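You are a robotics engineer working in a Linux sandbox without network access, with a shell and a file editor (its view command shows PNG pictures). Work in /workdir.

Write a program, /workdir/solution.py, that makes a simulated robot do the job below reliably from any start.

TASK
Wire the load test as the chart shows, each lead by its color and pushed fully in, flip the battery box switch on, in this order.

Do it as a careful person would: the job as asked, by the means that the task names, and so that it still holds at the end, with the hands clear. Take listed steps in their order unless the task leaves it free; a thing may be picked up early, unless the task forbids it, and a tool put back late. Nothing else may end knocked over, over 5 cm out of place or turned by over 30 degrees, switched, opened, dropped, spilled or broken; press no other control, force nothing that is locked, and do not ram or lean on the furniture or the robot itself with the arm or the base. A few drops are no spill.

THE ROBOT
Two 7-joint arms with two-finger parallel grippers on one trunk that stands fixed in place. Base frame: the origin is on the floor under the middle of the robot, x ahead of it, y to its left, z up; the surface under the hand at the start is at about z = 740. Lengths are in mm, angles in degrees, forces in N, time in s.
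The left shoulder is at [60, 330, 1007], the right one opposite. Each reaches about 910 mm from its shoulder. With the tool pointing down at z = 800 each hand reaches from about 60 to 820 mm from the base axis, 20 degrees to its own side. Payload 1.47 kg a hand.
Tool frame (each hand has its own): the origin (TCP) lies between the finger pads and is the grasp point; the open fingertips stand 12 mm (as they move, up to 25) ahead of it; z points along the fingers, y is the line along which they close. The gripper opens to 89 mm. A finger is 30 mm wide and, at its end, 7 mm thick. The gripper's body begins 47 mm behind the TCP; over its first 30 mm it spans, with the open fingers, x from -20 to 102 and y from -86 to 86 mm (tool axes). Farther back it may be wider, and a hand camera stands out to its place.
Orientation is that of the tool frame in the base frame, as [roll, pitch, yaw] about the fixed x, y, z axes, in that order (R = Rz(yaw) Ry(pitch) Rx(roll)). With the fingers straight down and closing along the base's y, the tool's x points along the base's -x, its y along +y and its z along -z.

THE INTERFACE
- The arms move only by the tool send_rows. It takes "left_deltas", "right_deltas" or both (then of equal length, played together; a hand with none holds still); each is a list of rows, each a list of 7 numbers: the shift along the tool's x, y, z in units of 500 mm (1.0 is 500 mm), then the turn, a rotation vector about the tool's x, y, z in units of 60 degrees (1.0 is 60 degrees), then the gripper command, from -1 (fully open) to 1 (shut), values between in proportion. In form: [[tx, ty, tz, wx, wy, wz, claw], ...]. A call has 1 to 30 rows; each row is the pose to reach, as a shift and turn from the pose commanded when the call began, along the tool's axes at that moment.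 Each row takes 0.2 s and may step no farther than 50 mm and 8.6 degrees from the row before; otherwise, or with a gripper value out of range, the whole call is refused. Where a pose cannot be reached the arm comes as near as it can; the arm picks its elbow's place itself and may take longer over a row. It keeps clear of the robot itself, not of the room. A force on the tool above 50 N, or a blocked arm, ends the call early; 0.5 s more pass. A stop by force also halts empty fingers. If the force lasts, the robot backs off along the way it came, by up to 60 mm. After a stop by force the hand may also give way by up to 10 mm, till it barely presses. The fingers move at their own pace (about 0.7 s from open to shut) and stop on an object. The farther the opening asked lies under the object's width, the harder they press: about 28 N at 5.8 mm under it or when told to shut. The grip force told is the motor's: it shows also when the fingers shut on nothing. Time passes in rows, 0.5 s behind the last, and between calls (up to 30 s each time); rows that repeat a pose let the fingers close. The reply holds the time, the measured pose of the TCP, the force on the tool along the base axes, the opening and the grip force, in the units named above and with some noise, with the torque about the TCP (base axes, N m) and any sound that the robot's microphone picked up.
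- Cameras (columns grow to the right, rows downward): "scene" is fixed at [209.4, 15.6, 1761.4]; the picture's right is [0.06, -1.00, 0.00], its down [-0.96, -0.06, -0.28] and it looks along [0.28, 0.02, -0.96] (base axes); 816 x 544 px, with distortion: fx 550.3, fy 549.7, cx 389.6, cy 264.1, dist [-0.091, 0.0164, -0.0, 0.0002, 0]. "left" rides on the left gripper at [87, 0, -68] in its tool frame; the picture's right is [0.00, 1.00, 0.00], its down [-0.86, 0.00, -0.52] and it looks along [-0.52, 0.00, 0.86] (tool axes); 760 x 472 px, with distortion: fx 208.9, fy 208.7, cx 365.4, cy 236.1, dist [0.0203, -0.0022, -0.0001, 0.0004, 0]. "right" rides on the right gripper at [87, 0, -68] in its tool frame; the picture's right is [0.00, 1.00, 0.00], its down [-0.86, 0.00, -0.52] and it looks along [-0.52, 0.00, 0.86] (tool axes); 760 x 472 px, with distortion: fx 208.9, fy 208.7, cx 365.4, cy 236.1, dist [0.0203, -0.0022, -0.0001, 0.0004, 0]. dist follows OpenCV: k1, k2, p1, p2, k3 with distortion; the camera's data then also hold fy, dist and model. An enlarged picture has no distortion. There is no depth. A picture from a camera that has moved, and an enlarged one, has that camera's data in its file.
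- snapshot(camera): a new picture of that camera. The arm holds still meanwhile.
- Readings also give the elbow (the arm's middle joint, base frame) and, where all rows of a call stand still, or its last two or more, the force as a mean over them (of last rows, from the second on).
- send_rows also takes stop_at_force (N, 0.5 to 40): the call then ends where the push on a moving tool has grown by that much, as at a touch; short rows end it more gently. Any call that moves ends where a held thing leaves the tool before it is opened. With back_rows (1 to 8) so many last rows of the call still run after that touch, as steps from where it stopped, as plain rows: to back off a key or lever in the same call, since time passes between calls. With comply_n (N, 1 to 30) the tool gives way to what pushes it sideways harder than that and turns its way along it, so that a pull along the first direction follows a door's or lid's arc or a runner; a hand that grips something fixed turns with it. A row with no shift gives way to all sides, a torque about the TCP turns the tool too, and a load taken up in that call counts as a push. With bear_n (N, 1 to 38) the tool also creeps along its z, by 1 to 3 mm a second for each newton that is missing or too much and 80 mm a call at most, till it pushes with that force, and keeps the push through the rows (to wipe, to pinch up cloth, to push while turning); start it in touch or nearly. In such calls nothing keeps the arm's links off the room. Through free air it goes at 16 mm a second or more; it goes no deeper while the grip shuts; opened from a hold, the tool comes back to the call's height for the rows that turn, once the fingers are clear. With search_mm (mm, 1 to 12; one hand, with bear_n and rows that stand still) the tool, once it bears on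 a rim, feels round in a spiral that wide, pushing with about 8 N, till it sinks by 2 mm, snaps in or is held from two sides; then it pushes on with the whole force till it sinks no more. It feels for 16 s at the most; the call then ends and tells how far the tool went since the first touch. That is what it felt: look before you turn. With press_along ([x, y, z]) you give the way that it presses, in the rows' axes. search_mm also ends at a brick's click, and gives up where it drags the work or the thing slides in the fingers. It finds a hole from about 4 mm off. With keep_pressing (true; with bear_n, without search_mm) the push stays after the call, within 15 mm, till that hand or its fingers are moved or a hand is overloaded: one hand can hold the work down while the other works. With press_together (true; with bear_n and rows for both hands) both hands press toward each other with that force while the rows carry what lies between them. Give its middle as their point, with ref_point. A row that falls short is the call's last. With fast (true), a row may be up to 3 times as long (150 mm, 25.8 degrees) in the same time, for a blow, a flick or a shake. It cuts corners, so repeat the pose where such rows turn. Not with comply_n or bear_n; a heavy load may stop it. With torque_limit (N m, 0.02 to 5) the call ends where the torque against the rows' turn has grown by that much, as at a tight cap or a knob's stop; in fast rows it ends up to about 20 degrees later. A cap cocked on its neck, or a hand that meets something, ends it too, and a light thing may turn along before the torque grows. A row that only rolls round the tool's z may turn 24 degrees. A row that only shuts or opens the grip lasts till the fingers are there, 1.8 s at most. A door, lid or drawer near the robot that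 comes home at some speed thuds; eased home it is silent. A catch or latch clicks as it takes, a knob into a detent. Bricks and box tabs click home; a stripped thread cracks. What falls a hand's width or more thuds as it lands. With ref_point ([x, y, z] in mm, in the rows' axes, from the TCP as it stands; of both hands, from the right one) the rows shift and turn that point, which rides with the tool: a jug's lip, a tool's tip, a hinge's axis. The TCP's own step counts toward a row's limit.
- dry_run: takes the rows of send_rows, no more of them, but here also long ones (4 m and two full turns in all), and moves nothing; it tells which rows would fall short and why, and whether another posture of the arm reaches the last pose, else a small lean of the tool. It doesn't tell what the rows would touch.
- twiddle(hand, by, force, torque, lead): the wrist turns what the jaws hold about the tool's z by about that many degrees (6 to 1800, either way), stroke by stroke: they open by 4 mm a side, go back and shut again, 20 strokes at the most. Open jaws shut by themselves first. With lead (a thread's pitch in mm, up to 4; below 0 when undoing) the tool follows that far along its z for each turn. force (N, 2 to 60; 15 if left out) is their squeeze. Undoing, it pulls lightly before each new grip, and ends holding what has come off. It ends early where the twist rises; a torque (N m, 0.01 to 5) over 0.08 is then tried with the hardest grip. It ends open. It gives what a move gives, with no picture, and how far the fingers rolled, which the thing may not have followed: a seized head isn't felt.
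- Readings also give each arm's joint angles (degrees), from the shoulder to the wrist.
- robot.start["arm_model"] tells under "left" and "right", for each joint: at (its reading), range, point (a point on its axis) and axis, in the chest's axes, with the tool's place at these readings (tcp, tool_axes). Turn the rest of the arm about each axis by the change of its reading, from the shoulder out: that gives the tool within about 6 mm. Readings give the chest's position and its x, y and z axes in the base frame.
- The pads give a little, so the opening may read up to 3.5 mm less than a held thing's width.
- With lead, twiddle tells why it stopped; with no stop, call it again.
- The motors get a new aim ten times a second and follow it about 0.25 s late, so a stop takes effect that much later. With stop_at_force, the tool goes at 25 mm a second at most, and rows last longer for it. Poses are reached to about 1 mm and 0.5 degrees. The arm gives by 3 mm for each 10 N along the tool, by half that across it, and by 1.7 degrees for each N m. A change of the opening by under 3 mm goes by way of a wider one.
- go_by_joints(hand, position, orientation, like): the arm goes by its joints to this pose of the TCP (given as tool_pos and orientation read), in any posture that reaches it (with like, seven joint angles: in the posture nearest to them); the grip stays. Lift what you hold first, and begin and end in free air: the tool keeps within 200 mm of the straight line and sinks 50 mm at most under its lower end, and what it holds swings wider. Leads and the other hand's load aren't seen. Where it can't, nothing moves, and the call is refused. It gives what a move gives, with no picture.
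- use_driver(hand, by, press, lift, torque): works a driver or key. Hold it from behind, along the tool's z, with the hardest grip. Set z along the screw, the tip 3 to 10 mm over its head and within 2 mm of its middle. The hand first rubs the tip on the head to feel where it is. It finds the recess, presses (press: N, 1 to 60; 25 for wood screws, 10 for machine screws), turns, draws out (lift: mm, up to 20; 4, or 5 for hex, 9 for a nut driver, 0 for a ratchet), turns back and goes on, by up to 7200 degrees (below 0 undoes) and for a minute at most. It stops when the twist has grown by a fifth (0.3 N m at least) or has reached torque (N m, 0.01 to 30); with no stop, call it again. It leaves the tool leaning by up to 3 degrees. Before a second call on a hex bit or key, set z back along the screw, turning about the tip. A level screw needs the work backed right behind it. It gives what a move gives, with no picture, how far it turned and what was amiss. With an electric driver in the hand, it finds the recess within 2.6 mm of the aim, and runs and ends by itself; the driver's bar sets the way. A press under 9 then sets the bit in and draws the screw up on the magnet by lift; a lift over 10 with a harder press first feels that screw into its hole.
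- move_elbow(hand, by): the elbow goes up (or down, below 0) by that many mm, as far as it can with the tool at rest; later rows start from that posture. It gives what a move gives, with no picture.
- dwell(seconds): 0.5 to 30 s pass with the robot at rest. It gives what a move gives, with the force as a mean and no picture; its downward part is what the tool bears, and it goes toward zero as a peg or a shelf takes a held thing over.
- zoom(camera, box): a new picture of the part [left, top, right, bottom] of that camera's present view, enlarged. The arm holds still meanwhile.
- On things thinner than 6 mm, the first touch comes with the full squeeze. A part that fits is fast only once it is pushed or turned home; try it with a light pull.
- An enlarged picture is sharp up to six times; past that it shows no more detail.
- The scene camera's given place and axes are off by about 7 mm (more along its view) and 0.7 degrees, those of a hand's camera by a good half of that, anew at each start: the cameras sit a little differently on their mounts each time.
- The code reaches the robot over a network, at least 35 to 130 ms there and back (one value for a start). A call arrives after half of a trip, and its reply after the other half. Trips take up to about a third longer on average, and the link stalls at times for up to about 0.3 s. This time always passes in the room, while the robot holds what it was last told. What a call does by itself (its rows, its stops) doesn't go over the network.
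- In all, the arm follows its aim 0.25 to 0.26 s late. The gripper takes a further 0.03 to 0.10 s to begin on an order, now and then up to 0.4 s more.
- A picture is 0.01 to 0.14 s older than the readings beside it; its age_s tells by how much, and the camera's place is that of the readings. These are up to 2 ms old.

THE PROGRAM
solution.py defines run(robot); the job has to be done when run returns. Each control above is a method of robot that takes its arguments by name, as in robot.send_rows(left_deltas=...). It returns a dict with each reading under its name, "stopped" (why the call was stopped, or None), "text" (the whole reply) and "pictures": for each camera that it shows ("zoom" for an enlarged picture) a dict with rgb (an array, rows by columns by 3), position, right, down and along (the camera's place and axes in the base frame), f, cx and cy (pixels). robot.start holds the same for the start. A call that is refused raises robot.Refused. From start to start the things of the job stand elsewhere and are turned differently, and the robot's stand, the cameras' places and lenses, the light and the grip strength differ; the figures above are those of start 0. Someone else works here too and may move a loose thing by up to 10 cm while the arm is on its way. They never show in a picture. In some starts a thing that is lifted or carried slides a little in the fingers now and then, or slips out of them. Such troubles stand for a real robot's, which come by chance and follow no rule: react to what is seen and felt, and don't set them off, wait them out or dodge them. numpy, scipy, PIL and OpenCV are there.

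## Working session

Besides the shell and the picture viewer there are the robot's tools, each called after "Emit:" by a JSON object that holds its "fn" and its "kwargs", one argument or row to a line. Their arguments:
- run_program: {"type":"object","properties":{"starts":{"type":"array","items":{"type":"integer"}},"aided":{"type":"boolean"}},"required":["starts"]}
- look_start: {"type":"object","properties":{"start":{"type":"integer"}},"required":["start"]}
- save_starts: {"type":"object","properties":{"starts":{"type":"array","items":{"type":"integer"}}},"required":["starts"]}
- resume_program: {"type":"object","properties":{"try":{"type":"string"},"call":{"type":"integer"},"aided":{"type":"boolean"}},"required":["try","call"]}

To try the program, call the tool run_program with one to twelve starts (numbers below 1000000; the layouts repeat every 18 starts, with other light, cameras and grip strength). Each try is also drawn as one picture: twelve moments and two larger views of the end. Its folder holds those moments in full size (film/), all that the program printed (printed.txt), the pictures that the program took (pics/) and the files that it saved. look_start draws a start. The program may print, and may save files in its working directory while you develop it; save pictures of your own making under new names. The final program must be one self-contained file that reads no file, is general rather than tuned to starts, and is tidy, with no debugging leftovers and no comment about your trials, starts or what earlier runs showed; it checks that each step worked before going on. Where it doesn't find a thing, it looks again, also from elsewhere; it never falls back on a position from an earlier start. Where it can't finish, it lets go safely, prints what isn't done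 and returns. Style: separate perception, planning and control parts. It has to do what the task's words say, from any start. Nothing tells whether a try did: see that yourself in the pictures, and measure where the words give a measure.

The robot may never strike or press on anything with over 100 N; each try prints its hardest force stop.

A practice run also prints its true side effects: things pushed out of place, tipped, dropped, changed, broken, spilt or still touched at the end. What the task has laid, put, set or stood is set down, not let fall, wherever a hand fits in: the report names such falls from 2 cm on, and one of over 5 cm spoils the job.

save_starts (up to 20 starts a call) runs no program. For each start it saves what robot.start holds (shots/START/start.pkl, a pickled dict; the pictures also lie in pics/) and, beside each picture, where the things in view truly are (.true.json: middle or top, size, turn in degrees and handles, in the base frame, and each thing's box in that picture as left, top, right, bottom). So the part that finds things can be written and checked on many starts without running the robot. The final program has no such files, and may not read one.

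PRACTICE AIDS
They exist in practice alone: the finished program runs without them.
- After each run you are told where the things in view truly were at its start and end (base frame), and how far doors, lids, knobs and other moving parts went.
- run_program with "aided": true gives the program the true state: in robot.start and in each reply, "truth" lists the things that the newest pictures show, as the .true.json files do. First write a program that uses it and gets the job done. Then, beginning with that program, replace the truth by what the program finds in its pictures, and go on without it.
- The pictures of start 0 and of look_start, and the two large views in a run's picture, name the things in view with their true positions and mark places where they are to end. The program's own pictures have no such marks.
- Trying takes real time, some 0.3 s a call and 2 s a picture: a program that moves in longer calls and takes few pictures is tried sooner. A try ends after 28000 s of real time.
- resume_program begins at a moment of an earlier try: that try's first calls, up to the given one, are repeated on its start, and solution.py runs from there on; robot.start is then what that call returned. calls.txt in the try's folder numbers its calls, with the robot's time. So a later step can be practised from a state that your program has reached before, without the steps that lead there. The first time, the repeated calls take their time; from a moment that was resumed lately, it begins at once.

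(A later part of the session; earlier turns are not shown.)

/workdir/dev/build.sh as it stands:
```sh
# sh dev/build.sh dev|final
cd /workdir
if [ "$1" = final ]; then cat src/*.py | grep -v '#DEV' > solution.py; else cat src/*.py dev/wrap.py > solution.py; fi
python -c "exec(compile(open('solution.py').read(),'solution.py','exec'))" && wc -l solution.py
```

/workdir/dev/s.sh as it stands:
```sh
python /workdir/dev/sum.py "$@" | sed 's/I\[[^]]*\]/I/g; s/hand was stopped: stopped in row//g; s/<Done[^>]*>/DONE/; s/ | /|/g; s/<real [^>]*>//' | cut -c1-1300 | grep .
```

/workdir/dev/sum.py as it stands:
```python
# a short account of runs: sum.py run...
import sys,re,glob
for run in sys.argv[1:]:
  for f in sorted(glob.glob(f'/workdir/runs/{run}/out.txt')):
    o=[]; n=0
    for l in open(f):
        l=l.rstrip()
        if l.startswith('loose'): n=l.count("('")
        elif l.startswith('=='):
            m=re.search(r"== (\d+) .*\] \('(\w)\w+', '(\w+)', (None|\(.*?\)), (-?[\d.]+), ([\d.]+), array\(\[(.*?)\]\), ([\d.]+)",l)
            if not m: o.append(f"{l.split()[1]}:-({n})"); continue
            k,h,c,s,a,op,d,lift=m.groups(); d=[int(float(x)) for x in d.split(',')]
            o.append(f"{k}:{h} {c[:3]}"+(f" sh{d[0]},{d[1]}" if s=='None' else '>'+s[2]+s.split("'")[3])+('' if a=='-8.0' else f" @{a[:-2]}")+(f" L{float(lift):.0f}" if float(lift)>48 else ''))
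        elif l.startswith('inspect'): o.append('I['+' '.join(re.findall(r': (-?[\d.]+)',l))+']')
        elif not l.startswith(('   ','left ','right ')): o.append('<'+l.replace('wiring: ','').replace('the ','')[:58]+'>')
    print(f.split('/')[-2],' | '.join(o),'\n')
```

```bash
cd /workdir; sh dev/s.sh '029_*'
```

```text
029_start104119 0:l red sh-142,56|1:r red sh-148,64|2:l bla>b-|3:l bla>cIN-|4:l yel>aOUT|5:l yel>cIN+ L48|6:l red>b+|7:r red>aIN|8:l ora sh-112,-24|9:r blu>l-|10:l blu>cOUT-|11:l ora sh5,120 @-43|12:r ora>l+|13:l ora>cOUT+|I|DONE| 
029_start342249 0:r red sh-88,-72|1:r red sh-109,-24|2:l bla>b-|3:r bla>cIN-|4:l blu sh-155,-128|5:l yel sh-49,16|6:l red>aIN|7:r red>b+ @-5|8:r ora sh-84,48|9:l ora sh-46,24|10:r blu>cOUT-|11:r blu>l-|12:r ora>cOUT+|13:r ora>l+|14:l yel>aOUT L48|15:l yel>cIN+ L52|I|DONE| 
029_start409758 0:r blu sh-98,16|1:r blu sh-54,16|2:r ora>cOUT+|3:r blu sh-19,-80 @13|4:r ora>l+|5:r blu>cOUT-|6:r blu>l-|7:l yel sh-140,-144|8:l red sh-131,0|9:l bla>b-|10:r bla>cIN-|11:r red sh-47,-16|12:l yel>aOUT @-14|13:l yel>cIN+|14:l red>aIN|15:r red>b+|I|16:l yel>aOUT @-9|I|DONE| 
029_start648385 0:l red sh-144,48|1:l red sh-93,0|2:l bla>b-|3:l bla>cIN-|4:l ora sh-112,-24|5:r ora sh-56,128|6:r blu>l-|7:l blu>cOUT-|8:r ora>l+ L48|9:l ora>cOUT+|10:l red sh-38,-8|11:l red sh-28,-8|12:l yel>aOUT|13:l yel>cIN+ L48|14:l red sh-39,-24 @-23|15:l red>b+|16:r red>aIN|I|DONE| 
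029_start698821 0:l red sh-145,56|1:l red sh-101,0|2:l bla>b-|3:l bla>cIN-|4:l ora sh-111,-24|5:l ora sh-127,16 @-43|6:l ora sh-39,-24|7:l ora sh-33,-24|8:r blu>l-|9:l blu>cOUT-|10:l red sh-34,-8|11:l yel>aOUT|12:l yel>cIN+ L48|13:l red sh-36,-24 @-20|14:l red>aIN|15:r red sh-49,32 @-51|16:r red>b+|17:l ora sh-27,-32 @-51|18:l ora>cOUT+|19:r ora>l+|I|DONE| 
029_start707853 0:l red sh-70,-16|1:l bla>b-|2:r bla>cIN-|3:l blu sh-77,-104|4:r ora>l+|5:r ora>cOUT+|6:l yel sh-129,-112|7:l red>b+|<plug didn't snap in>|I|8:l red>b+ @-9|9:r yel sh-46,-40 @-43|10:r red>aIN|11:r yel>aOUT|12:l yel>cIN+ @-5 L48|13:r blu>cOUT-|14:l blu>l-|I|DONE| 
029_start716352 0:l ora sh-102,-24|1:l bla sh-58,182|2:l bla sh51,-93|3:r blu>cOUT-|4:r blu>l-|5:r red sh-9,-48|6:l red sh-133,8|7:l yel>aOUT|8:l yel>cIN+|9:l bla>b-|10:l bla>cIN-|11:l red>aIN|12:r red>b+ L48|13:l ora>cOUT+|14:r ora>l+|I|DONE| 
029_start91587 0:l red sh-77,-16|1:l bla>b-|2:r bla>cIN-|3:l blu sh-76,-40|4:l yel sh-128,-112|5:l red>b+ L48|6:r red>aIN|7:r yel>aOUT|8:l yel>cIN+ @-5 L48|9:l ora sh-47,-32|10:r ora sh-63,56|11:r blu>cOUT-|12:l blu>l- @-14 L60|13:r ora>cOUT+|14:l ora>l+|I|DONE| 
```

```bash
cd /workdir && for d in runs/029_*; do echo $d $(grep "^inspect" $d/out.txt | tail -1 | grep -o ': -\?[0-9.]*' | tr -d ':\n'); done; grep -A12 -B6 "^== 16" runs/029_start409758/out.txt | grep -v "^inspect" | cut -c1-150; sh dev/build.sh final; grep -n "print(\|#DEV\|note(\|open(\|truth" solution.py; python -m pyflakes solution.py 2>&1 | head; awk 'length>120' solution.py | wc -l
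```

```text
runs/029_start104119 0.2 0.0 0.0 0.2 0.2 0.2 0.0 0.0 0.2 0.0
runs/029_start342249 0.0 0.2 0.2 0.0 -0.2 0.2 0.0 0.0 0.2 0.0
runs/029_start409758 -0.2 -0.2 -0.2 0.0 0.2 0.0 0.2 0.2 0.2 0.0
runs/029_start648385 -0.2 -0.2 0.0 0.0 0.0 -0.2 0.0 0.0 0.0 0.0
runs/029_start698821 -0.2 -0.4 0.0 -0.2 -0.2 0.2 0.0 0.0 0.0 0.0
runs/029_start707853 -0.2 -0.2 0.0 0.2 0.0 0.2 0.2 -0.2 0.4 0.0
runs/029_start716352 -0.2 0.0 -0.2 0.0 0.0 0.0 0.0 -0.2 0.0 0.0
runs/029_start91587 -0.4 -0.4 0.0 0.0 0.2 0.0 0.2 0.0 0.0 0.0
   look 0 battery [-0.2, -0.2] False
   look 0 ammeter [-0.2, 1.0] False
   look 1 ammeter [-0.2, 1.0] False
   look 0 converter [0.0, 0.0, 0.0, -0.2] False
   look 0 load [0.2, 0.0] False
== 16 call 562 t 1014.1 [] ('left', 'yellow', ('ammeter', 'OUT'), -9.0, 22.0, array([ 1., -1.,  0.]), 42.0, 0.0) []
   close (array([0.1 , 0.25, 0.  ]), np.float64(0.0))
   gap 11.2 0
   b 0.2 [-9.97  3.16  4.21] [] 10.8
   b 0.2 [-18.42   5.08   8.05] [] 11.3
   box battery [524.1  228.67 782.  ] -1.9 0.43
   box ammeter [563.37  96.5  782.  ] 0.6 0.53
   box converter [560.21 -56.85 782.  ] -1.1 0.53
   box load [ 552.96 -222.23  782.  ] 6.1 0.46
   look 0 battery [-0.2, -0.2] False
   look 0 ammeter [-0.2, 0.0] False
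   look 0 converter [0.2, 0.0, 0.2, 0.2] False
   look 0 load [0.2, 0.0] False
1797 solution.py
1695:            print(f"{title}: {trouble}")
1704:                print(f"clearing the hands: {trouble}")
1787:            print(f"Not done: the {COLOUR_OF[name, label]} plug is not fully in {name} {label}.")
1789:            print("Not done: the switch is not on.")
1791:            print("Done: all ten plugs are fully in, and the switch is on.")
python3.13: No module named pyflakes
0
```

```bash
cd /workdir && cat src/10_view.py src/11_boxes.py
```

```text
# ======================================================================================
# 2. Perception
# ======================================================================================

class View:
    """A picture and its camera; mount is how the camera truly sits (a shift and a turn)."""

    def __init__(self, picture, mount=np.zeros(6)):
        self.picture, self.rgb = picture, np.asarray(picture["rgb"])
        given = np.stack([picture["right"], picture["down"], picture["along"]], axis=1)
        given = Rotation.from_matrix(given).as_matrix()
        self.place = np.asarray(picture["position"], float) + given @ mount[:3]
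        self.axes = given @ turn_matrix(mount[3:])
        self.focal = np.array([picture["f"], picture.get("fy", picture["f"])], float)
        self.centre = np.array([picture["cx"], picture["cy"]], float)
        self.lens = np.asarray(picture.get("dist", np.zeros(5)), float)

    def _distorted(self, flat):
        k1, k2, p1, p2, k3 = self.lens
        x, y = flat[..., 0], flat[..., 1]
        r2 = np.minimum(x * x + y * y, 6.0)
        radial = 1 + r2 * (k1 + r2 * (k2 + r2 * k3))
        return np.stack([x * radial + 2 * p1 * x * y + p2 * (r2 + 2 * x * x),
                         y * radial + 2 * p2 * x * y + p1 * (r2 + 2 * y * y)], axis=-1)

    def pixels(self, points):
        local = (np.asarray(points, float) - self.place) @ self.axes
        flat = local[..., :2] / np.maximum(local[..., 2:], 1.0)
        return (self._distorted(flat) if self.lens.any() else flat) * self.focal + self.centre

    def slide(self, points, origin, normal=UP):
        """The points, moved along their lines of sight into a plane."""
        ray = np.asarray(points, float) - self.place
        return self.place + ray * (((origin - self.place) @ normal) / (ray @ normal))[..., None]

    def shows(self, points):
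        pixels = self.pixels(points)
        return np.all((pixels >= 0) & (pixels <= np.array(self.rgb.shape[1::-1]) - 1), axis=-1)

    def sample(self, points, image=None):
        """What the picture (or an image laid over it) holds at a 2-D array of points."""
        image = self.rgb if image is None else image
        pixels = self.pixels(points).astype(np.float32)
        return cv2.remap(image, pixels, None, cv2.INTER_LINEAR,
                         borderMode=cv2.BORDER_REPLICATE).astype(np.float32)


def lattice(origin, across, columns, down, rows):
    """Points in a plane, as an array of rows by columns."""
    return origin + np.asarray(rows)[:, None, None] * down + np.asarray(columns)[None, :, None] * across


def peak_of(curves):
    """Where each curve (last axis) is highest, in fractions of an index."""
    index = np.clip(curves.argmax(axis=-1), 1, curves.shape[-1] - 2)
    before, top, after = (np.take_along_axis(curves, (index + k)[..., None], -1)[..., 0] for k in (-1, 0, 1))
    return index + np.clip(0.5 * (after - before) / np.maximum(2 * top - before - after, 1e-6), -1, 1)


def colour_masks(rgb, white=170.0):
    """For each lead's colour but black, the pixels that have it; glare pales colours and yellows orange."""
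    glare = np.clip((np.float32(rgb).max(axis=-1) - 235) / 18, 0, 1)
    hue, saturation, value = np.moveaxis(cv2.cvtColor(np.float32(rgb / white / 1.5), cv2.COLOR_RGB2HSV), -1, 0)
    vivid = (saturation > 0.38 - 0.21 * glare) & (saturation * value > 0.09)
    amber = 36 + 40 * glare * (0.72 - saturation).clip(0)
    return {"red": vivid & ((hue > 340) | (hue < 12)),
            "orange": vivid & (hue >= 12) & (hue < amber),
            "yellow": vivid & (hue >= amber) & (hue < 68),
            "blue": vivid & (hue > 205 - 15 * glare) & (hue < 245)}


# ---- The boxes -------------------------------------------------------------------------

@dataclass
class Box:
    """A box's front: the middle of its row of sockets, and the way that plugs go in."""
    name: str
    middle: np.ndarray
    yaw: float

    @property
    def inward(self):
        return heading(self.yaw)

    @property
    def leftward(self):
        return heading(self.yaw + 90)

    @property
    def sockets(self):
        count = len(SOCKETS[self.name])
        return self.middle + np.outer((count - 1) / 2 - np.arange(count), self.leftward) * SOCKET_PITCH

    def socket(self, label):
        return self.sockets[[name for name, _ in SOCKETS[self.name]].index(label)]

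    def front(self, margin):
        """The corners of the part of the front that lies within margin of the sockets."""
        return np.array([end + self.leftward * side * margin + UP * rise * margin
                         for end, side in zip(self.sockets[[0, -1]], (1, -1)) for rise in (-1, 1)])

    @property
    def bulk(self):
        """The corners of a block that holds the box."""
        half = BOX_WIDTH[self.name] / 2 + 4
        return np.array([self.middle + self.inward * depth + self.leftward * side + UP * rise
                         for depth in (-4, 100) for side in (-half, half) for rise in (-SOCKET_HEIGHT, 90)])

    def neighbour(self, name):
        """Where the next box to the right is to be expected."""
        step = (BOX_WIDTH[self.name] + BOX_WIDTH[name]) / 2 + BOX_GAP
        return Box(name, self.middle - heading(90) * step, 0.0)


def yellow_boxes(view):
    """Rough fronts of the large yellow things in a view, the nearest first."""
    cell = 4.0
    points = lattice(UP * TABLE, heading(90), np.arange(-700, 700, cell), heading(0), np.arange(200, 1000, cell))
    yellow = colour_masks(view.sample(points))["yellow"] & view.shows(points)
    labels, count = ndimage.label(ndimage.binary_opening(yellow, np.ones((7, 7))))
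    fronts = []
    for label in range(1, count + 1):
        blob = points[labels == label]
        if len(blob) * cell ** 2 > 4000:
            foot = blob[blob[:, 0] < blob[:, 0].min() + 25]
            fronts.append(Box("battery", foot.mean(axis=0) + [-15.0, 0.0, SOCKET_HEIGHT], 0.0))
    return sorted(fronts, key=lambda box: box.middle[0])


def socket_pattern(cell):
    """How a socket looks in blue light (two bright rings), and the radius of each cell."""
    steps = np.arange(-round(9 / cell), round(9 / cell) + 1) * cell
    radius = np.hypot(*np.meshgrid(steps, steps))
    rings = 0.6 * np.exp(-((radius - HOLE_RING) / 0.7) ** 2) + np.exp(-((radius - DISC_RADIUS - 0.4) / 0.8) ** 2)
    return np.float32(rings), radius


def disc_centre(view, point, leftward):
    """The centre of the socket's disc near a point, by its rim; None where there is no rim."""
    angles, radii = np.linspace(0, 2 * np.pi, 48, endpoint=False), np.arange(5.6, 10.4, 0.1)
    spokes = np.outer(np.cos(angles), leftward) + np.outer(np.sin(angles), UP)
    terms = np.stack([np.cos(angles), np.sin(angles), np.cos(2 * angles), np.sin(2 * angles),
                      np.ones_like(angles)], axis=1)
    for _ in range(2):
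        blue = view.sample(point + spokes[:, None] * radii[None, :, None])[..., 2]
        rim = radii[0] + 0.1 * peak_of(ndimage.gaussian_filter1d(blue, 2.5, axis=1, order=1))
        miss = rim - np.median(rim)
        for slack in (1.0, 0.5, 0.25, 0.15):
            weight = 1 / (1 + (miss / slack) ** 2)
            shape = np.linalg.lstsq(terms * weight[:, None], rim * weight, rcond=None)[0]
            miss = rim - terms @ shape
        point = point + shape[0] * leftward + shape[1] * UP
    return point if np.mean(np.abs(miss) < 0.25) > 0.85 else None


def disc_colour(view, point, leftward):
    angles = np.linspace(0, 2 * np.pi, 24, endpoint=False)
    ring = point + 5.4 * (np.outer(np.cos(angles), leftward) + np.outer(np.sin(angles), UP))
    masks = colour_masks(view.sample(ring[None]))
    return next((colour for colour in ("yellow", "red") if masks[colour].mean() > 0.8), "black")


def find_box(view, guess, margin):
    """The box whose sockets lie within margin of the guess, with their pixels; or None."""
    planes = (Box(guess.name, guess.middle + guess.inward * depth, guess.yaw + turn)
              for turn, depth in product((0, 12, -12), (0, 18, -18, 36, -36)))
    return next(filter(None, (box_in_plane(view, plane, margin) for plane in planes)), None)


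def box_in_plane(view, guess, margin):
    cell, reach = 0.3, margin + 10
    half = norm(guess.sockets[0] - guess.middle) + reach
    points = lattice(guess.middle, guess.leftward, np.arange(-half, half, cell), UP, np.arange(-reach, reach, cell))
    rings, radius = socket_pattern(cell)
    match = cv2.matchTemplate(view.sample(points)[..., 2], rings, cv2.TM_CCOEFF_NORMED,
                              mask=np.float32(radius < DISC_RADIUS + 0.8))
    match = np.pad(np.nan_to_num(match, posinf=0, neginf=0), len(rings) // 2)
    peaks = np.argwhere((match == ndimage.maximum_filter(match, 25)) & (match > 0.25))
    discs = []
    for row, column in sorted(peaks, key=lambda peak: -match[tuple(peak)])[:16]:
        centre = disc_centre(view, points[row, column], guess.leftward)
        if centre is not None and view.shows(centre):
            discs.append((view.slide(centre, guess.middle), disc_colour(view, centre, guess.leftward)))
    choices = [[place for place, colour in discs if colour == wanted] for _, wanted in SOCKETS[guess.name]]
    for places in map(np.array, product(*choices)):
        box = Box(guess.name, places.mean(axis=0), wrap(yaw_of(places[0] - places[-1]) - 90))
        if norm(box.sockets - places).max() < 1.2 * len(places) and abs(wrap(box.yaw - guess.yaw)) < 30:
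            return box, view.pixels(places)
    return None


def calibrate(sightings, boxes):
    """Fit a hand camera's mount and the boxes to sightings (picture, box name, socket pixels)."""
    names = sorted({name for _, name, _ in sightings})

    def unpack(values):
        return values[:6], {name: Box(name, np.array([x, y, TABLE + SOCKET_HEIGHT]), yaw)
                            for name, (x, y, yaw) in zip(names, values[6:].reshape(-1, 3))}

    def misses(values):
        mount, fitted = unpack(values)
        terms = [mount / [4, 4, 4, 0.5, 0.5, 0.5]]
        for picture, name, pixels in sightings:
            view, sockets = View(picture, mount), fitted[name].sockets
            miss = (view.pixels(sockets) - pixels) / view.focal * norm(sockets - view.place)[:, None]
            terms += [miss.mean(axis=0) / 0.15, (miss - miss.mean(axis=0)).ravel() / 0.04]
        return np.concatenate(terms)

    first = np.concatenate([np.zeros(6)] + [[*boxes[name].middle[:2], boxes[name].yaw] for name in names])
    return unpack(least_squares(misses, first, loss="soft_l1", f_scale=2.0).x)


def print_on_front(view, box, margin=0.0):
    """The lines printed on a box's front, as if seen from straight ahead, and the place of each cell."""
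    half = BOX_WIDTH[box.name] / 2 - 9 + margin
    points = lattice(box.middle, box.leftward, np.arange(-half, half, 0.5),
                     UP, np.arange(-32 - margin, 26 + margin, 0.5))
    light = np.log(view.sample(points) + 20)
    lines = cv2.GaussianBlur(light, (0, 0), 1.6) - cv2.GaussianBlur(light, (0, 0), 5.0)
    return lines / np.sqrt(cv2.GaussianBlur(lines ** 2, (0, 0), 8.0).mean(axis=-1, keepdims=True) + 0.002), points


def follow_box(view, box, known_print, margin):
    """Where a box stands now, by the print on its front, and how well that matches."""
    def best_at(yaw):
        turned = Box(box.name, box.middle, yaw)
        match = cv2.matchTemplate(print_on_front(view, turned, margin)[0], known_print, cv2.TM_CCORR_NORMED)
        row, column = np.unravel_index(match.argmax(), match.shape)
        seen = box.middle + (peak_of(match[row]) / 2 - margin) * turned.leftward \
            + (peak_of(match[:, column]) / 2 - margin) * UP
        return Box(box.name, view.slide(seen, box.middle), yaw), float(match.max())

    for turns, next_margin in ((range(-21, 22, 3), 6.0), (range(-8, 9, 2), 3.0)):
        box, _ = max((best_at(box.yaw + turn) for turn in turns), key=lambda fit: fit[1])
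        margin = next_margin
    matches = np.array([best_at(box.yaw + turn)[1] for turn in range(-2, 3)])
    return best_at(box.yaw + peak_of(matches) - 2)


def find_socket(view, point, leftward, margin=6.0):
    """The hole near a point, by the ring printed round it, in the plane of the front; or None."""
    cell = 0.15
    rings, radius = socket_pattern(cell)
    steps = np.arange(-margin - 9, margin + 9, cell)
    blue = view.sample(lattice(point, leftward, steps, UP, steps))[..., 2]
    match = cv2.matchTemplate(blue, rings, cv2.TM_CCOEFF_NORMED, mask=np.float32(radius < 4.6))
    match = np.nan_to_num(match, posinf=0, neginf=0)
    row, column = np.array(np.unravel_index(match.argmax(), match.shape)) + len(rings) // 2
    return point + steps[column] * leftward + steps[row] * UP if match.max() > 0.45 else None


def find_switch(view, battery):
    """The middle of the rocker, the dark patch on the battery box's top; or None."""
    cell = 0.4
    points = lattice(battery.middle + UP * (SWITCH_HEIGHT - SOCKET_HEIGHT), battery.leftward,
                     np.arange(-40, 40, cell), battery.inward, np.arange(4, 60, cell))
    brightness = view.sample(points).max(axis=-1)
    dark = ndimage.binary_fill_holes(brightness < 0.55 * np.median(brightness))
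    labels, count = ndimage.label(wide_parts(dark, 4 / cell))
    patches = [points[labels == label] for label in range(1, count + 1)]
    patches = [patch for patch in patches if 200 < len(patch) * cell ** 2 < 900]
    return patches[0].mean(axis=0) if len(patches) == 1 else None
```

```bash
cd /workdir && cp solution.py tmp/solution_030.py && md5sum solution.py && for s in 877824 930979 686036 90147 841846 403079 740328 412963 322838 235593 481816 386615 939432 785803 625874 185775 347758 337229; do ls -d runs/*_start$s 2>/dev/null; done
```

```text
957bd30f153e58e66300804a4a96da24  solution.py
```

Emit:
{"fn": "run_program", "kwargs": {
  "starts": [877824,930979,686036,90147,841846,403079,740328,412963,322838]
}}

```text
start 877824: the program ran to its end; ended at 839 s after 497 calls; force stops 0; side effects: none; picture: runs/030_start877824/film.png
truly, at the start (base frame, mm): black banana lead middle [394.0, 176.0, 742.0]; black rig plug middle [507.0, 169.0, 745.0], turned 73.0 degrees; black rig plug middle [492.0, 119.0, 745.0], turned 73.0 degrees; red banana lead middle [407.0, 72.0, 742.0]; red rig plug middle [519.0, 46.0, 745.0], turned 64.0 degrees; red rig plug middle [495.0, -1.0, 745.0], turned 64.0 degrees; yellow banana lead middle [430.0, 274.0, 742.0]; yellow rig plug middle [541.0, 300.0, 745.0], turned 90.0 degrees; yellow rig plug middle [541.0, 248.0, 745.0], turned 90.0 degrees; orange banana lead middle [444.0, -211.0, 742.0]; orange rig plug middle [552.0, -174.0, 745.0], turned 96.0 degrees; orange rig plug middle [557.0, -226.0, 745.0], turned 96.0 degrees; blue banana lead middle [378.0, -36.0, 742.0]; blue rig plug middle [490.0, -56.0, 745.0], turned 66.0 degrees; blue rig plug middle [469.0, -104.0, 745.0],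 turned 66.0 degrees; battery box switch middle [624.0, 231.0, 827.0], turned to -12.0 degrees (shut -12.0, open 12.0)
truly, at the end (base frame, mm): black banana lead middle [500.0, 107.0, 761.0]; black rig plug middle [586.0, 212.0, 782.0], turned 87.0 degrees; black rig plug middle [602.0, 2.0, 782.0], turned 90.0 degrees; red banana lead middle [490.0, 182.0, 762.0]; red rig plug middle [589.0, 252.0, 782.0], turned 87.0 degrees; red rig plug middle [602.0, 118.0, 782.0], turned 90.0 degrees; yellow banana lead middle [508.0, 14.0, 764.0]; yellow rig plug middle [602.0, -38.0, 782.0], turned 90.0 degrees; yellow rig plug middle [602.0, 78.0, 782.0], turned 90.0 degrees; orange banana lead middle [497.0, -152.0, 763.0]; orange rig plug middle [602.0, -78.0, 782.0], turned 90.0 degrees; orange rig plug middle [600.0, -197.0, 782.0], turned 90.0 degrees; blue banana lead middle [495.0, -170.0, 763.0]; blue rig plug middle [602.0, -118.0, 782.0], turned 90.0 degrees; blue rig plug middle [600.0, -237.0, 782.0], turned 90.0 degrees; battery box switch middle [624.0, 230.0, 827.0], turned to 12.0 degrees (shut -12.0, open 12.0)
truly, parts that move: battery box switch turns from -12 (shut) to 12 (open) degrees: -12 at the start, -12 to 12 on the way, 12 at the end
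Done: all ten plugs are fully in, and the switch is on.

start 930979: the program ran to its end; ended at 932 s after 546 calls; force stops 0; side effects: none; picture: runs/030_start930979/film.png
truly, at the start (base frame, mm): black banana lead middle [420.0, 9.0, 742.0]; black rig plug middle [533.0, 20.0, 745.0], turned 82.0 degrees; black rig plug middle [526.0, -31.0, 745.0], turned 82.0 degrees; red banana lead middle [487.0, -111.0, 742.0]; red rig plug middle [599.0, -93.0, 745.0], turned 86.0 degrees; red rig plug middle [596.0, -145.0, 745.0], turned 86.0 degrees; yellow banana lead middle [464.0, 162.0, 742.0]; yellow rig plug middle [578.0, 167.0, 745.0], turned 80.0 degrees; yellow rig plug middle [569.0, 116.0, 745.0], turned 80.0 degrees; orange banana lead middle [426.0, -363.0, 742.0]; orange rig plug middle [521.0, -304.0, 745.0], turned 113.0 degrees; orange rig plug middle [541.0, -351.0, 745.0], turned 113.0 degrees; blue banana lead middle [474.0, -226.0, 742.0]; blue rig plug middle [588.0, -211.0, 745.0], turned 84.0 degrees; blue rig plug middle [583.0, -262.0, 745.0], turned 84.0 degrees; battery box switch middle [671.0, 127.0, 827.0], turned to -12.0 degrees (shut -12.0, open 12.0)
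truly, at the end (base frame, mm): black banana lead middle [545.0, 1.0, 761.0]; black rig plug middle [636.0, 106.0, 782.0], turned 92.0 degrees; black rig plug middle [645.0, -102.0, 782.0], turned 89.0 degrees; red banana lead middle [539.0, 91.0, 763.0]; red rig plug middle [627.0, 19.0, 782.0], turned 85.0 degrees; red rig plug middle [635.0, 146.0, 782.0], turned 92.0 degrees; yellow banana lead middle [542.0, -89.0, 763.0]; yellow rig plug middle [645.0, -142.0, 782.0], turned 89.0 degrees; yellow rig plug middle [624.0, -21.0, 782.0], turned 85.0 degrees; orange banana lead middle [531.0, -233.0, 762.0]; orange rig plug middle [644.0, -182.0, 782.0], turned 89.0 degrees; orange rig plug middle [629.0, -303.0, 782.0], turned 92.0 degrees; blue banana lead middle [531.0, -277.0, 763.0]; blue rig plug middle [644.0, -222.0, 782.0], turned 89.0 degrees; blue rig plug middle [630.0, -343.0, 782.0], turned 92.0 degrees; battery box switch middle [672.0, 127.0, 827.0], turned to 12.0 degrees (shut -12.0, open 12.0)
truly, parts that move: battery box switch turns from -12 (shut) to 12 (open) degrees: -12 at the start, -12 to 12 on the way, 12 at the end
Done: all ten plugs are fully in, and the switch is on.

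start 686036: the program ran to its end; ended at 1109 s after 654 calls; force stops 0; side effects: none; picture: runs/030_start686036/film.png
truly, at the start (base frame, mm): black banana lead middle [452.0, 154.0, 742.0]; black rig plug middle [566.0, 154.0, 745.0], turned 77.0 degrees; black rig plug middle [554.0, 104.0, 745.0], turned 77.0 degrees; red banana lead middle [488.0, -23.0, 744.0]; red rig plug middle [587.0, 37.0, 745.0], turned 109.0 degrees; red rig plug middle [601.0, -13.0, 745.0], turned 107.0 degrees; yellow banana lead middle [485.0, 236.0, 742.0]; yellow rig plug middle [595.0, 265.0, 745.0], turned 92.0 degrees; yellow rig plug middle [597.0, 213.0, 745.0], turned 92.0 degrees; orange banana lead middle [415.0, -191.0, 742.0]; orange rig plug middle [529.0, -186.0, 745.0], turned 79.0 degrees; orange rig plug middle [519.0, -237.0, 745.0], turned 79.0 degrees; blue banana lead middle [448.0, -95.0, 743.0]; blue rig plug middle [560.0, -93.0, 745.0], turned 78.0 degrees; blue rig plug middle [554.0, -137.0, 745.0], turned 79.0 degrees; battery box switch middle [677.0, 241.0, 827.0], turned to -12.0 degrees (shut -12.0, open 12.0)
truly, at the end (base frame, mm): black banana lead middle [553.0, 106.0, 759.0]; black rig plug middle [643.0, 217.0, 782.0], turned 96.0 degrees; black rig plug middle [650.0, 1.0, 782.0], turned 91.0 degrees; red banana lead middle [571.0, 216.0, 769.0]; red rig plug middle [651.0, 118.0, 782.0], turned 89.0 degrees; red rig plug middle [639.0, 257.0, 782.0], turned 96.0 degrees; yellow banana lead middle [558.0, 13.0, 764.0]; yellow rig plug middle [651.0, -39.0, 782.0], turned 91.0 degrees; yellow rig plug middle [650.0, 78.0, 782.0], turned 89.0 degrees; orange banana lead middle [536.0, -133.0, 763.0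]; orange rig plug middle [651.0, -79.0, 782.0], turned 91.0 degrees; orange rig plug middle [634.0, -196.0, 782.0], turned 83.0 degrees; blue banana lead middle [539.0, -146.0, 766.0]; blue rig plug middle [652.0, -119.0, 782.0], turned 90.0 degrees; blue rig plug middle [629.0, -236.0, 782.0], turned 82.0 degrees; battery box switch middle [677.0, 240.0, 827.0], turned to 12.0 degrees (shut -12.0, open 12.0)
truly, parts that move: battery box switch turns from -12 (shut) to 12 (open) degrees: -12 at the start, -12 to 12 on the way, 12 at the end
wiring: the right hand was stopped: stopped in row 6 (right hand): the force on the tool changed by as much as was asked; the commanded pose now lies on the row's line, as far along as the tool got
wiring: the right hand was stopped: stopped in row 4 (right hand): the force on the tool changed by as much as was asked; the commanded pose now lies on the row's line, as far along as the tool got
Done: all ten plugs are fully in, and the switch is on.

start 90147: the program ran to its end; ended at 866 s after 515 calls; force stops 0; side effects: none; picture: runs/030_start90147/film.png
truly, at the start (base frame, mm): black banana lead middle [300.0, 117.0, 742.0]; black rig plug middle [411.0, 141.0, 745.0], turned 89.0 degrees; black rig plug middle [410.0, 89.0, 745.0], turned 89.0 degrees; red banana lead middle [332.0, -26.0, 746.0]; red rig plug middle [436.0, 16.0, 745.0], turned 100.0 degrees; red rig plug middle [445.0, -35.0, 745.0], turned 99.0 degrees; yellow banana lead middle [299.0, 200.0, 742.0]; yellow rig plug middle [381.0, 279.0, 745.0], turned 121.0 degrees; yellow rig plug middle [408.0, 234.0, 745.0], turned 121.0 degrees; orange banana lead middle [266.0, -132.0, 742.0]; orange rig plug middle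 [375.0, -165.0, 745.0], turned 60.0 degrees; orange rig plug middle [349.0, -210.0, 745.0], turned 60.0 degrees; blue banana lead middle [260.0, -38.0, 742.0]; blue rig plug middle [373.0, -54.0, 745.0], turned 69.0 degrees; blue rig plug middle [354.0, -102.0, 745.0], turned 69.0 degrees; battery box switch middle [508.0, 234.0, 827.0], turned to -12.0 degrees (shut -12.0, open 12.0)
truly, at the end (base frame, mm): black banana lead middle [392.0, 95.0, 762.0]; black rig plug middle [477.0, 206.0, 782.0], turned 102.0 degrees; black rig plug middle [501.0, 2.0, 782.0], turned 90.0 degrees; red banana lead middle [362.0, 177.0, 764.0]; red rig plug middle [469.0, 246.0, 782.0], turned 102.0 degrees; red rig plug middle [467.0, 122.0, 782.0], turned 91.0 degrees; yellow banana lead middle [394.0, 8.0, 763.0]; yellow rig plug middle [501.0, -38.0, 782.0], turned 90.0 degrees; yellow rig plug middle [468.0, 82.0, 782.0], turned 91.0 degrees; orange banana lead middle [379.0, -128.0, 762.0]; orange rig plug middle [501.0, -78.0, 782.0], turned 90.0 degrees; orange rig plug middle [466.0, -199.0, 782.0], turned 92.0 degrees; blue banana lead middle [379.0, -166.0, 764.0]; blue rig plug middle [501.0, -118.0, 782.0], turned 90.0 degrees; blue rig plug middle [468.0, -239.0, 782.0], turned 91.0 degrees; battery box switch middle [508.0, 233.0, 827.0], turned to 12.0 degrees (shut -12.0, open 12.0)
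truly, parts that move: battery box switch turns from -12 (shut) to 12 (open) degrees: -12 at the start, -12 to 12 on the way, 12 at the end
Done: all ten plugs are fully in, and the switch is on.

start 841846: the program ran to its end; ended at 846 s after 498 calls; force stops 0; side effects: none; picture: runs/030_start841846/film.png
truly, at the start (base frame, mm): black banana lead middle [369.0, 96.0, 742.0]; black rig plug middle [483.0, 97.0, 745.0], turned 77.0 degrees; black rig plug middle [471.0, 46.0, 745.0], turned 77.0 degrees; red banana lead middle [402.0, -45.0, 742.0]; red rig plug middle [507.0, 0.0, 745.0], turned 100.0 degrees; red rig plug middle [516.0, -52.0, 745.0], turned 100.0 degrees; yellow banana lead middle [385.0, 208.0, 742.0]; yellow rig plug middle [499.0, 209.0, 745.0], turned 78.0 degrees; yellow rig plug middle [488.0, 159.0, 745.0], turned 78.0 degrees; orange banana lead middle [377.0, -302.0, 742.0]; orange rig plug middle [481.0, -257.0, 745.0], turned 100.0 degrees; orange rig plug middle [490.0, -308.0, 745.0], turned 100.0 degrees; blue banana lead middle [426.0, -189.0, 742.0]; blue rig plug middle [510.0, -111.0, 745.0], turned 120.0 degrees; blue rig plug middle [535.0, -157.0, 745.0], turned 120.0 degrees; battery box switch middle [623.0, 178.0, 827.0], turned to -12.0 degrees (shut -12.0, open 12.0)
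truly, at the end (base frame, mm): black banana lead middle [498.0, 52.0, 761.0]; black rig plug middle [587.0, 156.0, 782.0], turned 92.0 degrees; black rig plug middle [602.0, -47.0, 782.0], turned 89.0 degrees; red banana lead middle [488.0, 127.0, 762.0]; red rig plug middle [586.0, 196.0, 782.0], turned 92.0 degrees; red rig plug middle [602.0, 73.0, 782.0], turned 90.0 degrees; yellow banana lead middle [511.0, -35.0, 765.0]; yellow rig plug middle [601.0, -87.0, 782.0], turned 89.0 degrees; yellow rig plug middle [602.0, 33.0, 782.0], turned 90.0 degrees; orange banana lead middle [494.0, -194.0, 763.0]; orange rig plug middle [601.0, -127.0, 782.0], turned 89.0 degrees; orange rig plug middle [599.0, -254.0, 782.0], turned 88.0 degrees; blue banana lead middle [496.0, -214.0, 763.0]; blue rig plug middle [600.0, -167.0, 782.0], turned 89.0 degrees; blue rig plug middle [598.0, -294.0, 782.0], turned 88.0 degrees; battery box switch middle [623.0, 177.0, 827.0], turned to 12.0 degrees (shut -12.0, open 12.0)
truly, parts that move: battery box switch turns from -12 (shut) to 12 (open) degrees: -12 at the start, -12 to 12 on the way, 12 at the end
Done: all ten plugs are fully in, and the switch is on.

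start 403079: the program ran to its end; ended at 950 s after 569 calls; force stops 0; side effects: none; picture: runs/030_start403079/film.png
truly, at the start (base frame, mm): black banana lead middle [329.0, 194.0, 743.0]; black rig plug middle [428.0, 234.0, 746.0], turned 93.0 degrees; black rig plug middle [447.0, 192.0, 745.0], turned 101.0 degrees; red banana lead middle [400.0, 82.0, 742.0]; red rig plug middle [496.0, 124.0, 745.0], turned 115.0 degrees; red rig plug middle [518.0, 76.0, 745.0], turned 115.0 degrees; yellow banana lead middle [343.0, 257.0, 743.0]; yellow rig plug middle [428.0, 335.0, 745.0], turned 122.0 degrees; yellow rig plug middle [450.0, 289.0, 745.0], turned 121.0 degrees; orange banana lead middle [337.0, -128.0, 742.0]; orange rig plug middle [439.0, -78.0, 745.0], turned 103.0 degrees; orange rig plug middle [451.0, -129.0, 745.0], turned 103.0 degrees; blue banana lead middle [316.0, 34.0, 742.0]; blue rig plug middle [430.0, 26.0, 745.0], turned 73.0 degrees; blue rig plug middle [414.0, -23.0, 745.0], turned 73.0 degrees; battery box switch middle [571.0, 323.0, 827.0], turned to -12.0 degrees (shut -12.0, open 12.0)
truly, at the end (base frame, mm): black banana lead middle [447.0, 198.0, 761.0]; black rig plug middle [535.0, 302.0, 782.0], turned 91.0 degrees; black rig plug middle [552.0, 102.0, 782.0], turned 90.0 degrees; red banana lead middle [470.0, 314.0, 770.0]; red rig plug middle [550.0, 218.0, 782.0], turned 90.0 degrees; red rig plug middle [535.0, 342.0, 782.0], turned 91.0 degrees; yellow banana lead middle [444.0, 118.0, 762.0]; yellow rig plug middle [550.0, 178.0, 782.0], turned 90.0 degrees; yellow rig plug middle [552.0, 62.0, 782.0], turned 90.0 degrees; orange banana lead middle [437.0, -33.0, 762.0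]; orange rig plug middle [552.0, 22.0, 782.0], turned 90.0 degrees; orange rig plug middle [535.0, -98.0, 782.0], turned 89.0 degrees; blue banana lead middle [436.0, -73.0, 764.0]; blue rig plug middle [552.0, -18.0, 782.0], turned 90.0 degrees; blue rig plug middle [534.0, -138.0, 782.0], turned 89.0 degrees; battery box switch middle [571.0, 322.0, 827.0], turned to 12.0 degrees (shut -12.0, open 12.0)
truly, parts that move: battery box switch turns from -12 (shut) to 12 (open) degrees: -12 at the start, -12 to 12 on the way, 12 at the end
Done: all ten plugs are fully in, and the switch is on.

start 740328: the program ran to its end; ended at 963 s after 569 calls; force stops 0; side effects: none; picture: runs/030_start740328/film.png
truly, at the start (base frame, mm): black banana lead middle [360.0, 134.0, 742.0]; black rig plug middle [473.0, 127.0, 745.0], turned 78.0 degrees; black rig plug middle [460.0, 81.0, 745.0], turned 75.0 degrees; red banana lead middle [347.0, 8.0, 742.0]; red rig plug middle [460.0, 26.0, 745.0], turned 86.0 degrees; red rig plug middle [456.0, -26.0, 745.0], turned 86.0 degrees; yellow banana lead middle [358.0, 182.0, 744.0]; yellow rig plug middle [441.0, 257.0, 745.0], turned 122.0 degrees; yellow rig plug middle [467.0, 215.0, 745.0], turned 119.0 degrees; orange banana lead middle [343.0, -252.0, 742.0]; orange rig plug middle [446.0, -203.0, 745.0], turned 102.0 degrees; orange rig plug middle [457.0, -254.0, 745.0], turned 102.0 degrees; blue banana lead middle [329.0, -114.0, 742.0]; blue rig plug middle [443.0, -105.0, 745.0], turned 81.0 degrees; blue rig plug middle [435.0, -156.0, 745.0], turned 81.0 degrees; battery box switch middle [548.0, 228.0, 827.0], turned to -12.0 degrees (shut -12.0, open 12.0)
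truly, at the end (base frame, mm): black banana lead middle [437.0, 100.0, 763.0]; black rig plug middle [512.0, 209.0, 782.0], turned 89.0 degrees; black rig plug middle [551.0, 3.0, 782.0], turned 89.0 degrees; red banana lead middle [428.0, 173.0, 762.0]; red rig plug middle [513.0, 249.0, 782.0], turned 89.0 degrees; red rig plug middle [551.0, 117.0, 782.0], turned 91.0 degrees; yellow banana lead middle [484.0, -11.0, 768.0]; yellow rig plug middle [551.0, -37.0, 782.0], turned 89.0 degrees; yellow rig plug middle [551.0, 77.0, 782.0], turned -89.0 degrees; orange banana lead middle [440.0, -144.0, 762.0]; orange rig plug middle [550.0, -77.0, 782.0], turned 89.0 degrees; orange rig plug middle [541.0, -204.0, 782.0], turned 96.0 degrees; blue banana lead middle [441.0, -182.0, 763.0]; blue rig plug middle [549.0, -117.0, 782.0], turned 89.0 degrees; blue rig plug middle [545.0, -243.0, 782.0], turned 95.0 degrees; battery box switch middle [548.0, 227.0, 827.0], turned to 12.0 degrees (shut -12.0, open 12.0)
truly, parts that move: battery box switch turns from -12 (shut) to 12 (open) degrees: -12 at the start, -12 to 12 on the way, 12 at the end
Done: all ten plugs are fully in, and the switch is on.

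start 412963: the program ran to its end; ended at 978 s after 569 calls; force stops 0; side effects: none; picture: runs/030_start412963/film.png
truly, at the start (base frame, mm): black banana lead middle [299.0, 212.0, 742.0]; black rig plug middle [410.0, 185.0, 745.0], turned 63.0 degrees; black rig plug middle [386.0, 139.0, 745.0], turned 63.0 degrees; red banana lead middle [325.0, 93.0, 742.0]; red rig plug middle [438.0, 77.0, 745.0], turned 69.0 degrees; red rig plug middle [419.0, 29.0, 745.0], turned 69.0 degrees; yellow banana lead middle [276.0, 304.0, 742.0]; yellow rig plug middle [390.0, 313.0, 745.0], turned 81.0 degrees; yellow rig plug middle [382.0, 262.0, 745.0], turned 81.0 degrees; orange banana lead middle [316.0, -200.0, 742.0]; orange rig plug middle [422.0, -158.0, 745.0], turned 98.0 degrees; orange rig plug middle [430.0, -209.0, 745.0], turned 98.0 degrees; blue banana lead middle [291.0, -102.0, 742.0]; blue rig plug middle [385.0, -36.0, 745.0], turned 112.0 degrees; blue rig plug middle [404.0, -84.0, 745.0], turned 112.0 degrees; battery box switch middle [499.0, 279.0, 827.0], turned to -12.0 degrees (shut -12.0, open 12.0)
truly, at the end (base frame, mm): black banana lead middle [376.0, 145.0, 760.0]; black rig plug middle [466.0, 254.0, 782.0], turned 98.0 degrees; black rig plug middle [477.0, 49.0, 782.0], turned 93.0 degrees; red banana lead middle [376.0, 218.0, 763.0]; red rig plug middle [461.0, 294.0, 782.0], turned 98.0 degrees; red rig plug middle [502.0, 169.0, 782.0], turned 90.0 degrees; yellow banana lead middle [399.0, 68.0, 768.0]; yellow rig plug middle [479.0, 9.0, 782.0], turned 93.0 degrees; yellow rig plug middle [502.0, 129.0, 782.0], turned 90.0 degrees; orange banana lead middle [378.0, -84.0, 762.0];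 orange rig plug middle [481.0, -31.0, 782.0], turned 93.0 degrees; orange rig plug middle [489.0, -147.0, 782.0], turned 81.0 degrees; blue banana lead middle [376.0, -125.0, 762.0]; blue rig plug middle [483.0, -71.0, 782.0], turned 93.0 degrees; blue rig plug middle [483.0, -186.0, 782.0], turned 81.0 degrees; battery box switch middle [499.0, 278.0, 827.0], turned to 12.0 degrees (shut -12.0, open 12.0)
truly, parts that move: battery box switch turns from -12 (shut) to 12 (open) degrees: -12 at the start, -12 to 12 on the way, 12 at the end
Done: all ten plugs are fully in, and the switch is on.

start 322838: the program ran to its end; ended at 1020 s after 600 calls; force stops 0; side effects: none; picture: runs/030_start322838/film.png
truly, at the start (base frame, mm): black banana lead middle [500.0, 101.0, 742.0]; black rig plug middle [614.0, 89.0, 745.0], turned 71.0 degrees; black rig plug middle [597.0, 40.0, 745.0], turned 71.0 degrees; red banana lead middle [498.0, -11.0, 742.0]; red rig plug middle [612.0, -5.0, 745.0], turned 80.0 degrees; red rig plug middle [603.0, -56.0, 745.0], turned 80.0 degrees; yellow banana lead middle [480.0, 211.0, 742.0]; yellow rig plug middle [590.0, 241.0, 745.0], turned 92.0 degrees; yellow rig plug middle [592.0, 189.0, 745.0], turned 92.0 degrees; orange banana lead middle [426.0, -296.0, 743.0]; orange rig plug middle [502.0, -211.0, 746.0], turned 127.0 degrees; orange rig plug middle [532.0, -253.0, 745.0], turned 125.0 degrees; blue banana lead middle [505.0, -202.0, 742.0]; blue rig plug middle [605.0, -148.0, 745.0], turned 105.0 degrees; blue rig plug middle [619.0, -198.0, 745.0], turned 105.0 degrees; battery box switch middle [727.0, 173.0, 827.0], turned to -12.0 degrees (shut -12.0, open 12.0)
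truly, at the end (base frame, mm): black banana lead middle [596.0, 54.0, 761.0]; black rig plug middle [692.0, 151.0, 782.0], turned 93.0 degrees; black rig plug middle [696.0, -45.0, 782.0], turned 85.0 degrees; red banana lead middle [589.0, 124.0, 763.0]; red rig plug middle [690.0, 191.0, 782.0], turned 93.0 degrees; red rig plug middle [701.0, 69.0, 782.0], turned 90.0 degrees; yellow banana lead middle [604.0, -33.0, 765.0]; yellow rig plug middle [693.0, -85.0, 782.0], turned 85.0 degrees; yellow rig plug middle [701.0, 29.0, 782.0], turned 90.0 degrees; orange banana lead middle [585.0, -185.0, 763.0]; orange rig plug middle [689.0, -125.0, 782.0], turned 85.0 degrees; orange rig plug middle [693.0, -248.0, 782.0], turned 90.0 degrees; blue banana lead middle [583.0, -227.0, 762.0]; blue rig plug middle [686.0, -165.0, 782.0], turned 85.0 degrees; blue rig plug middle [693.0, -288.0, 782.0], turned 90.0 degrees; battery box switch middle [727.0, 172.0, 827.0], turned to 12.0 degrees (shut -12.0, open 12.0)
truly, parts that move: battery box switch turns from -12 (shut) to 12 (open) degrees: -12 at the start, -12 to 12 on the way, 12 at the end
Done: all ten plugs are fully in, and the switch is on.
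```

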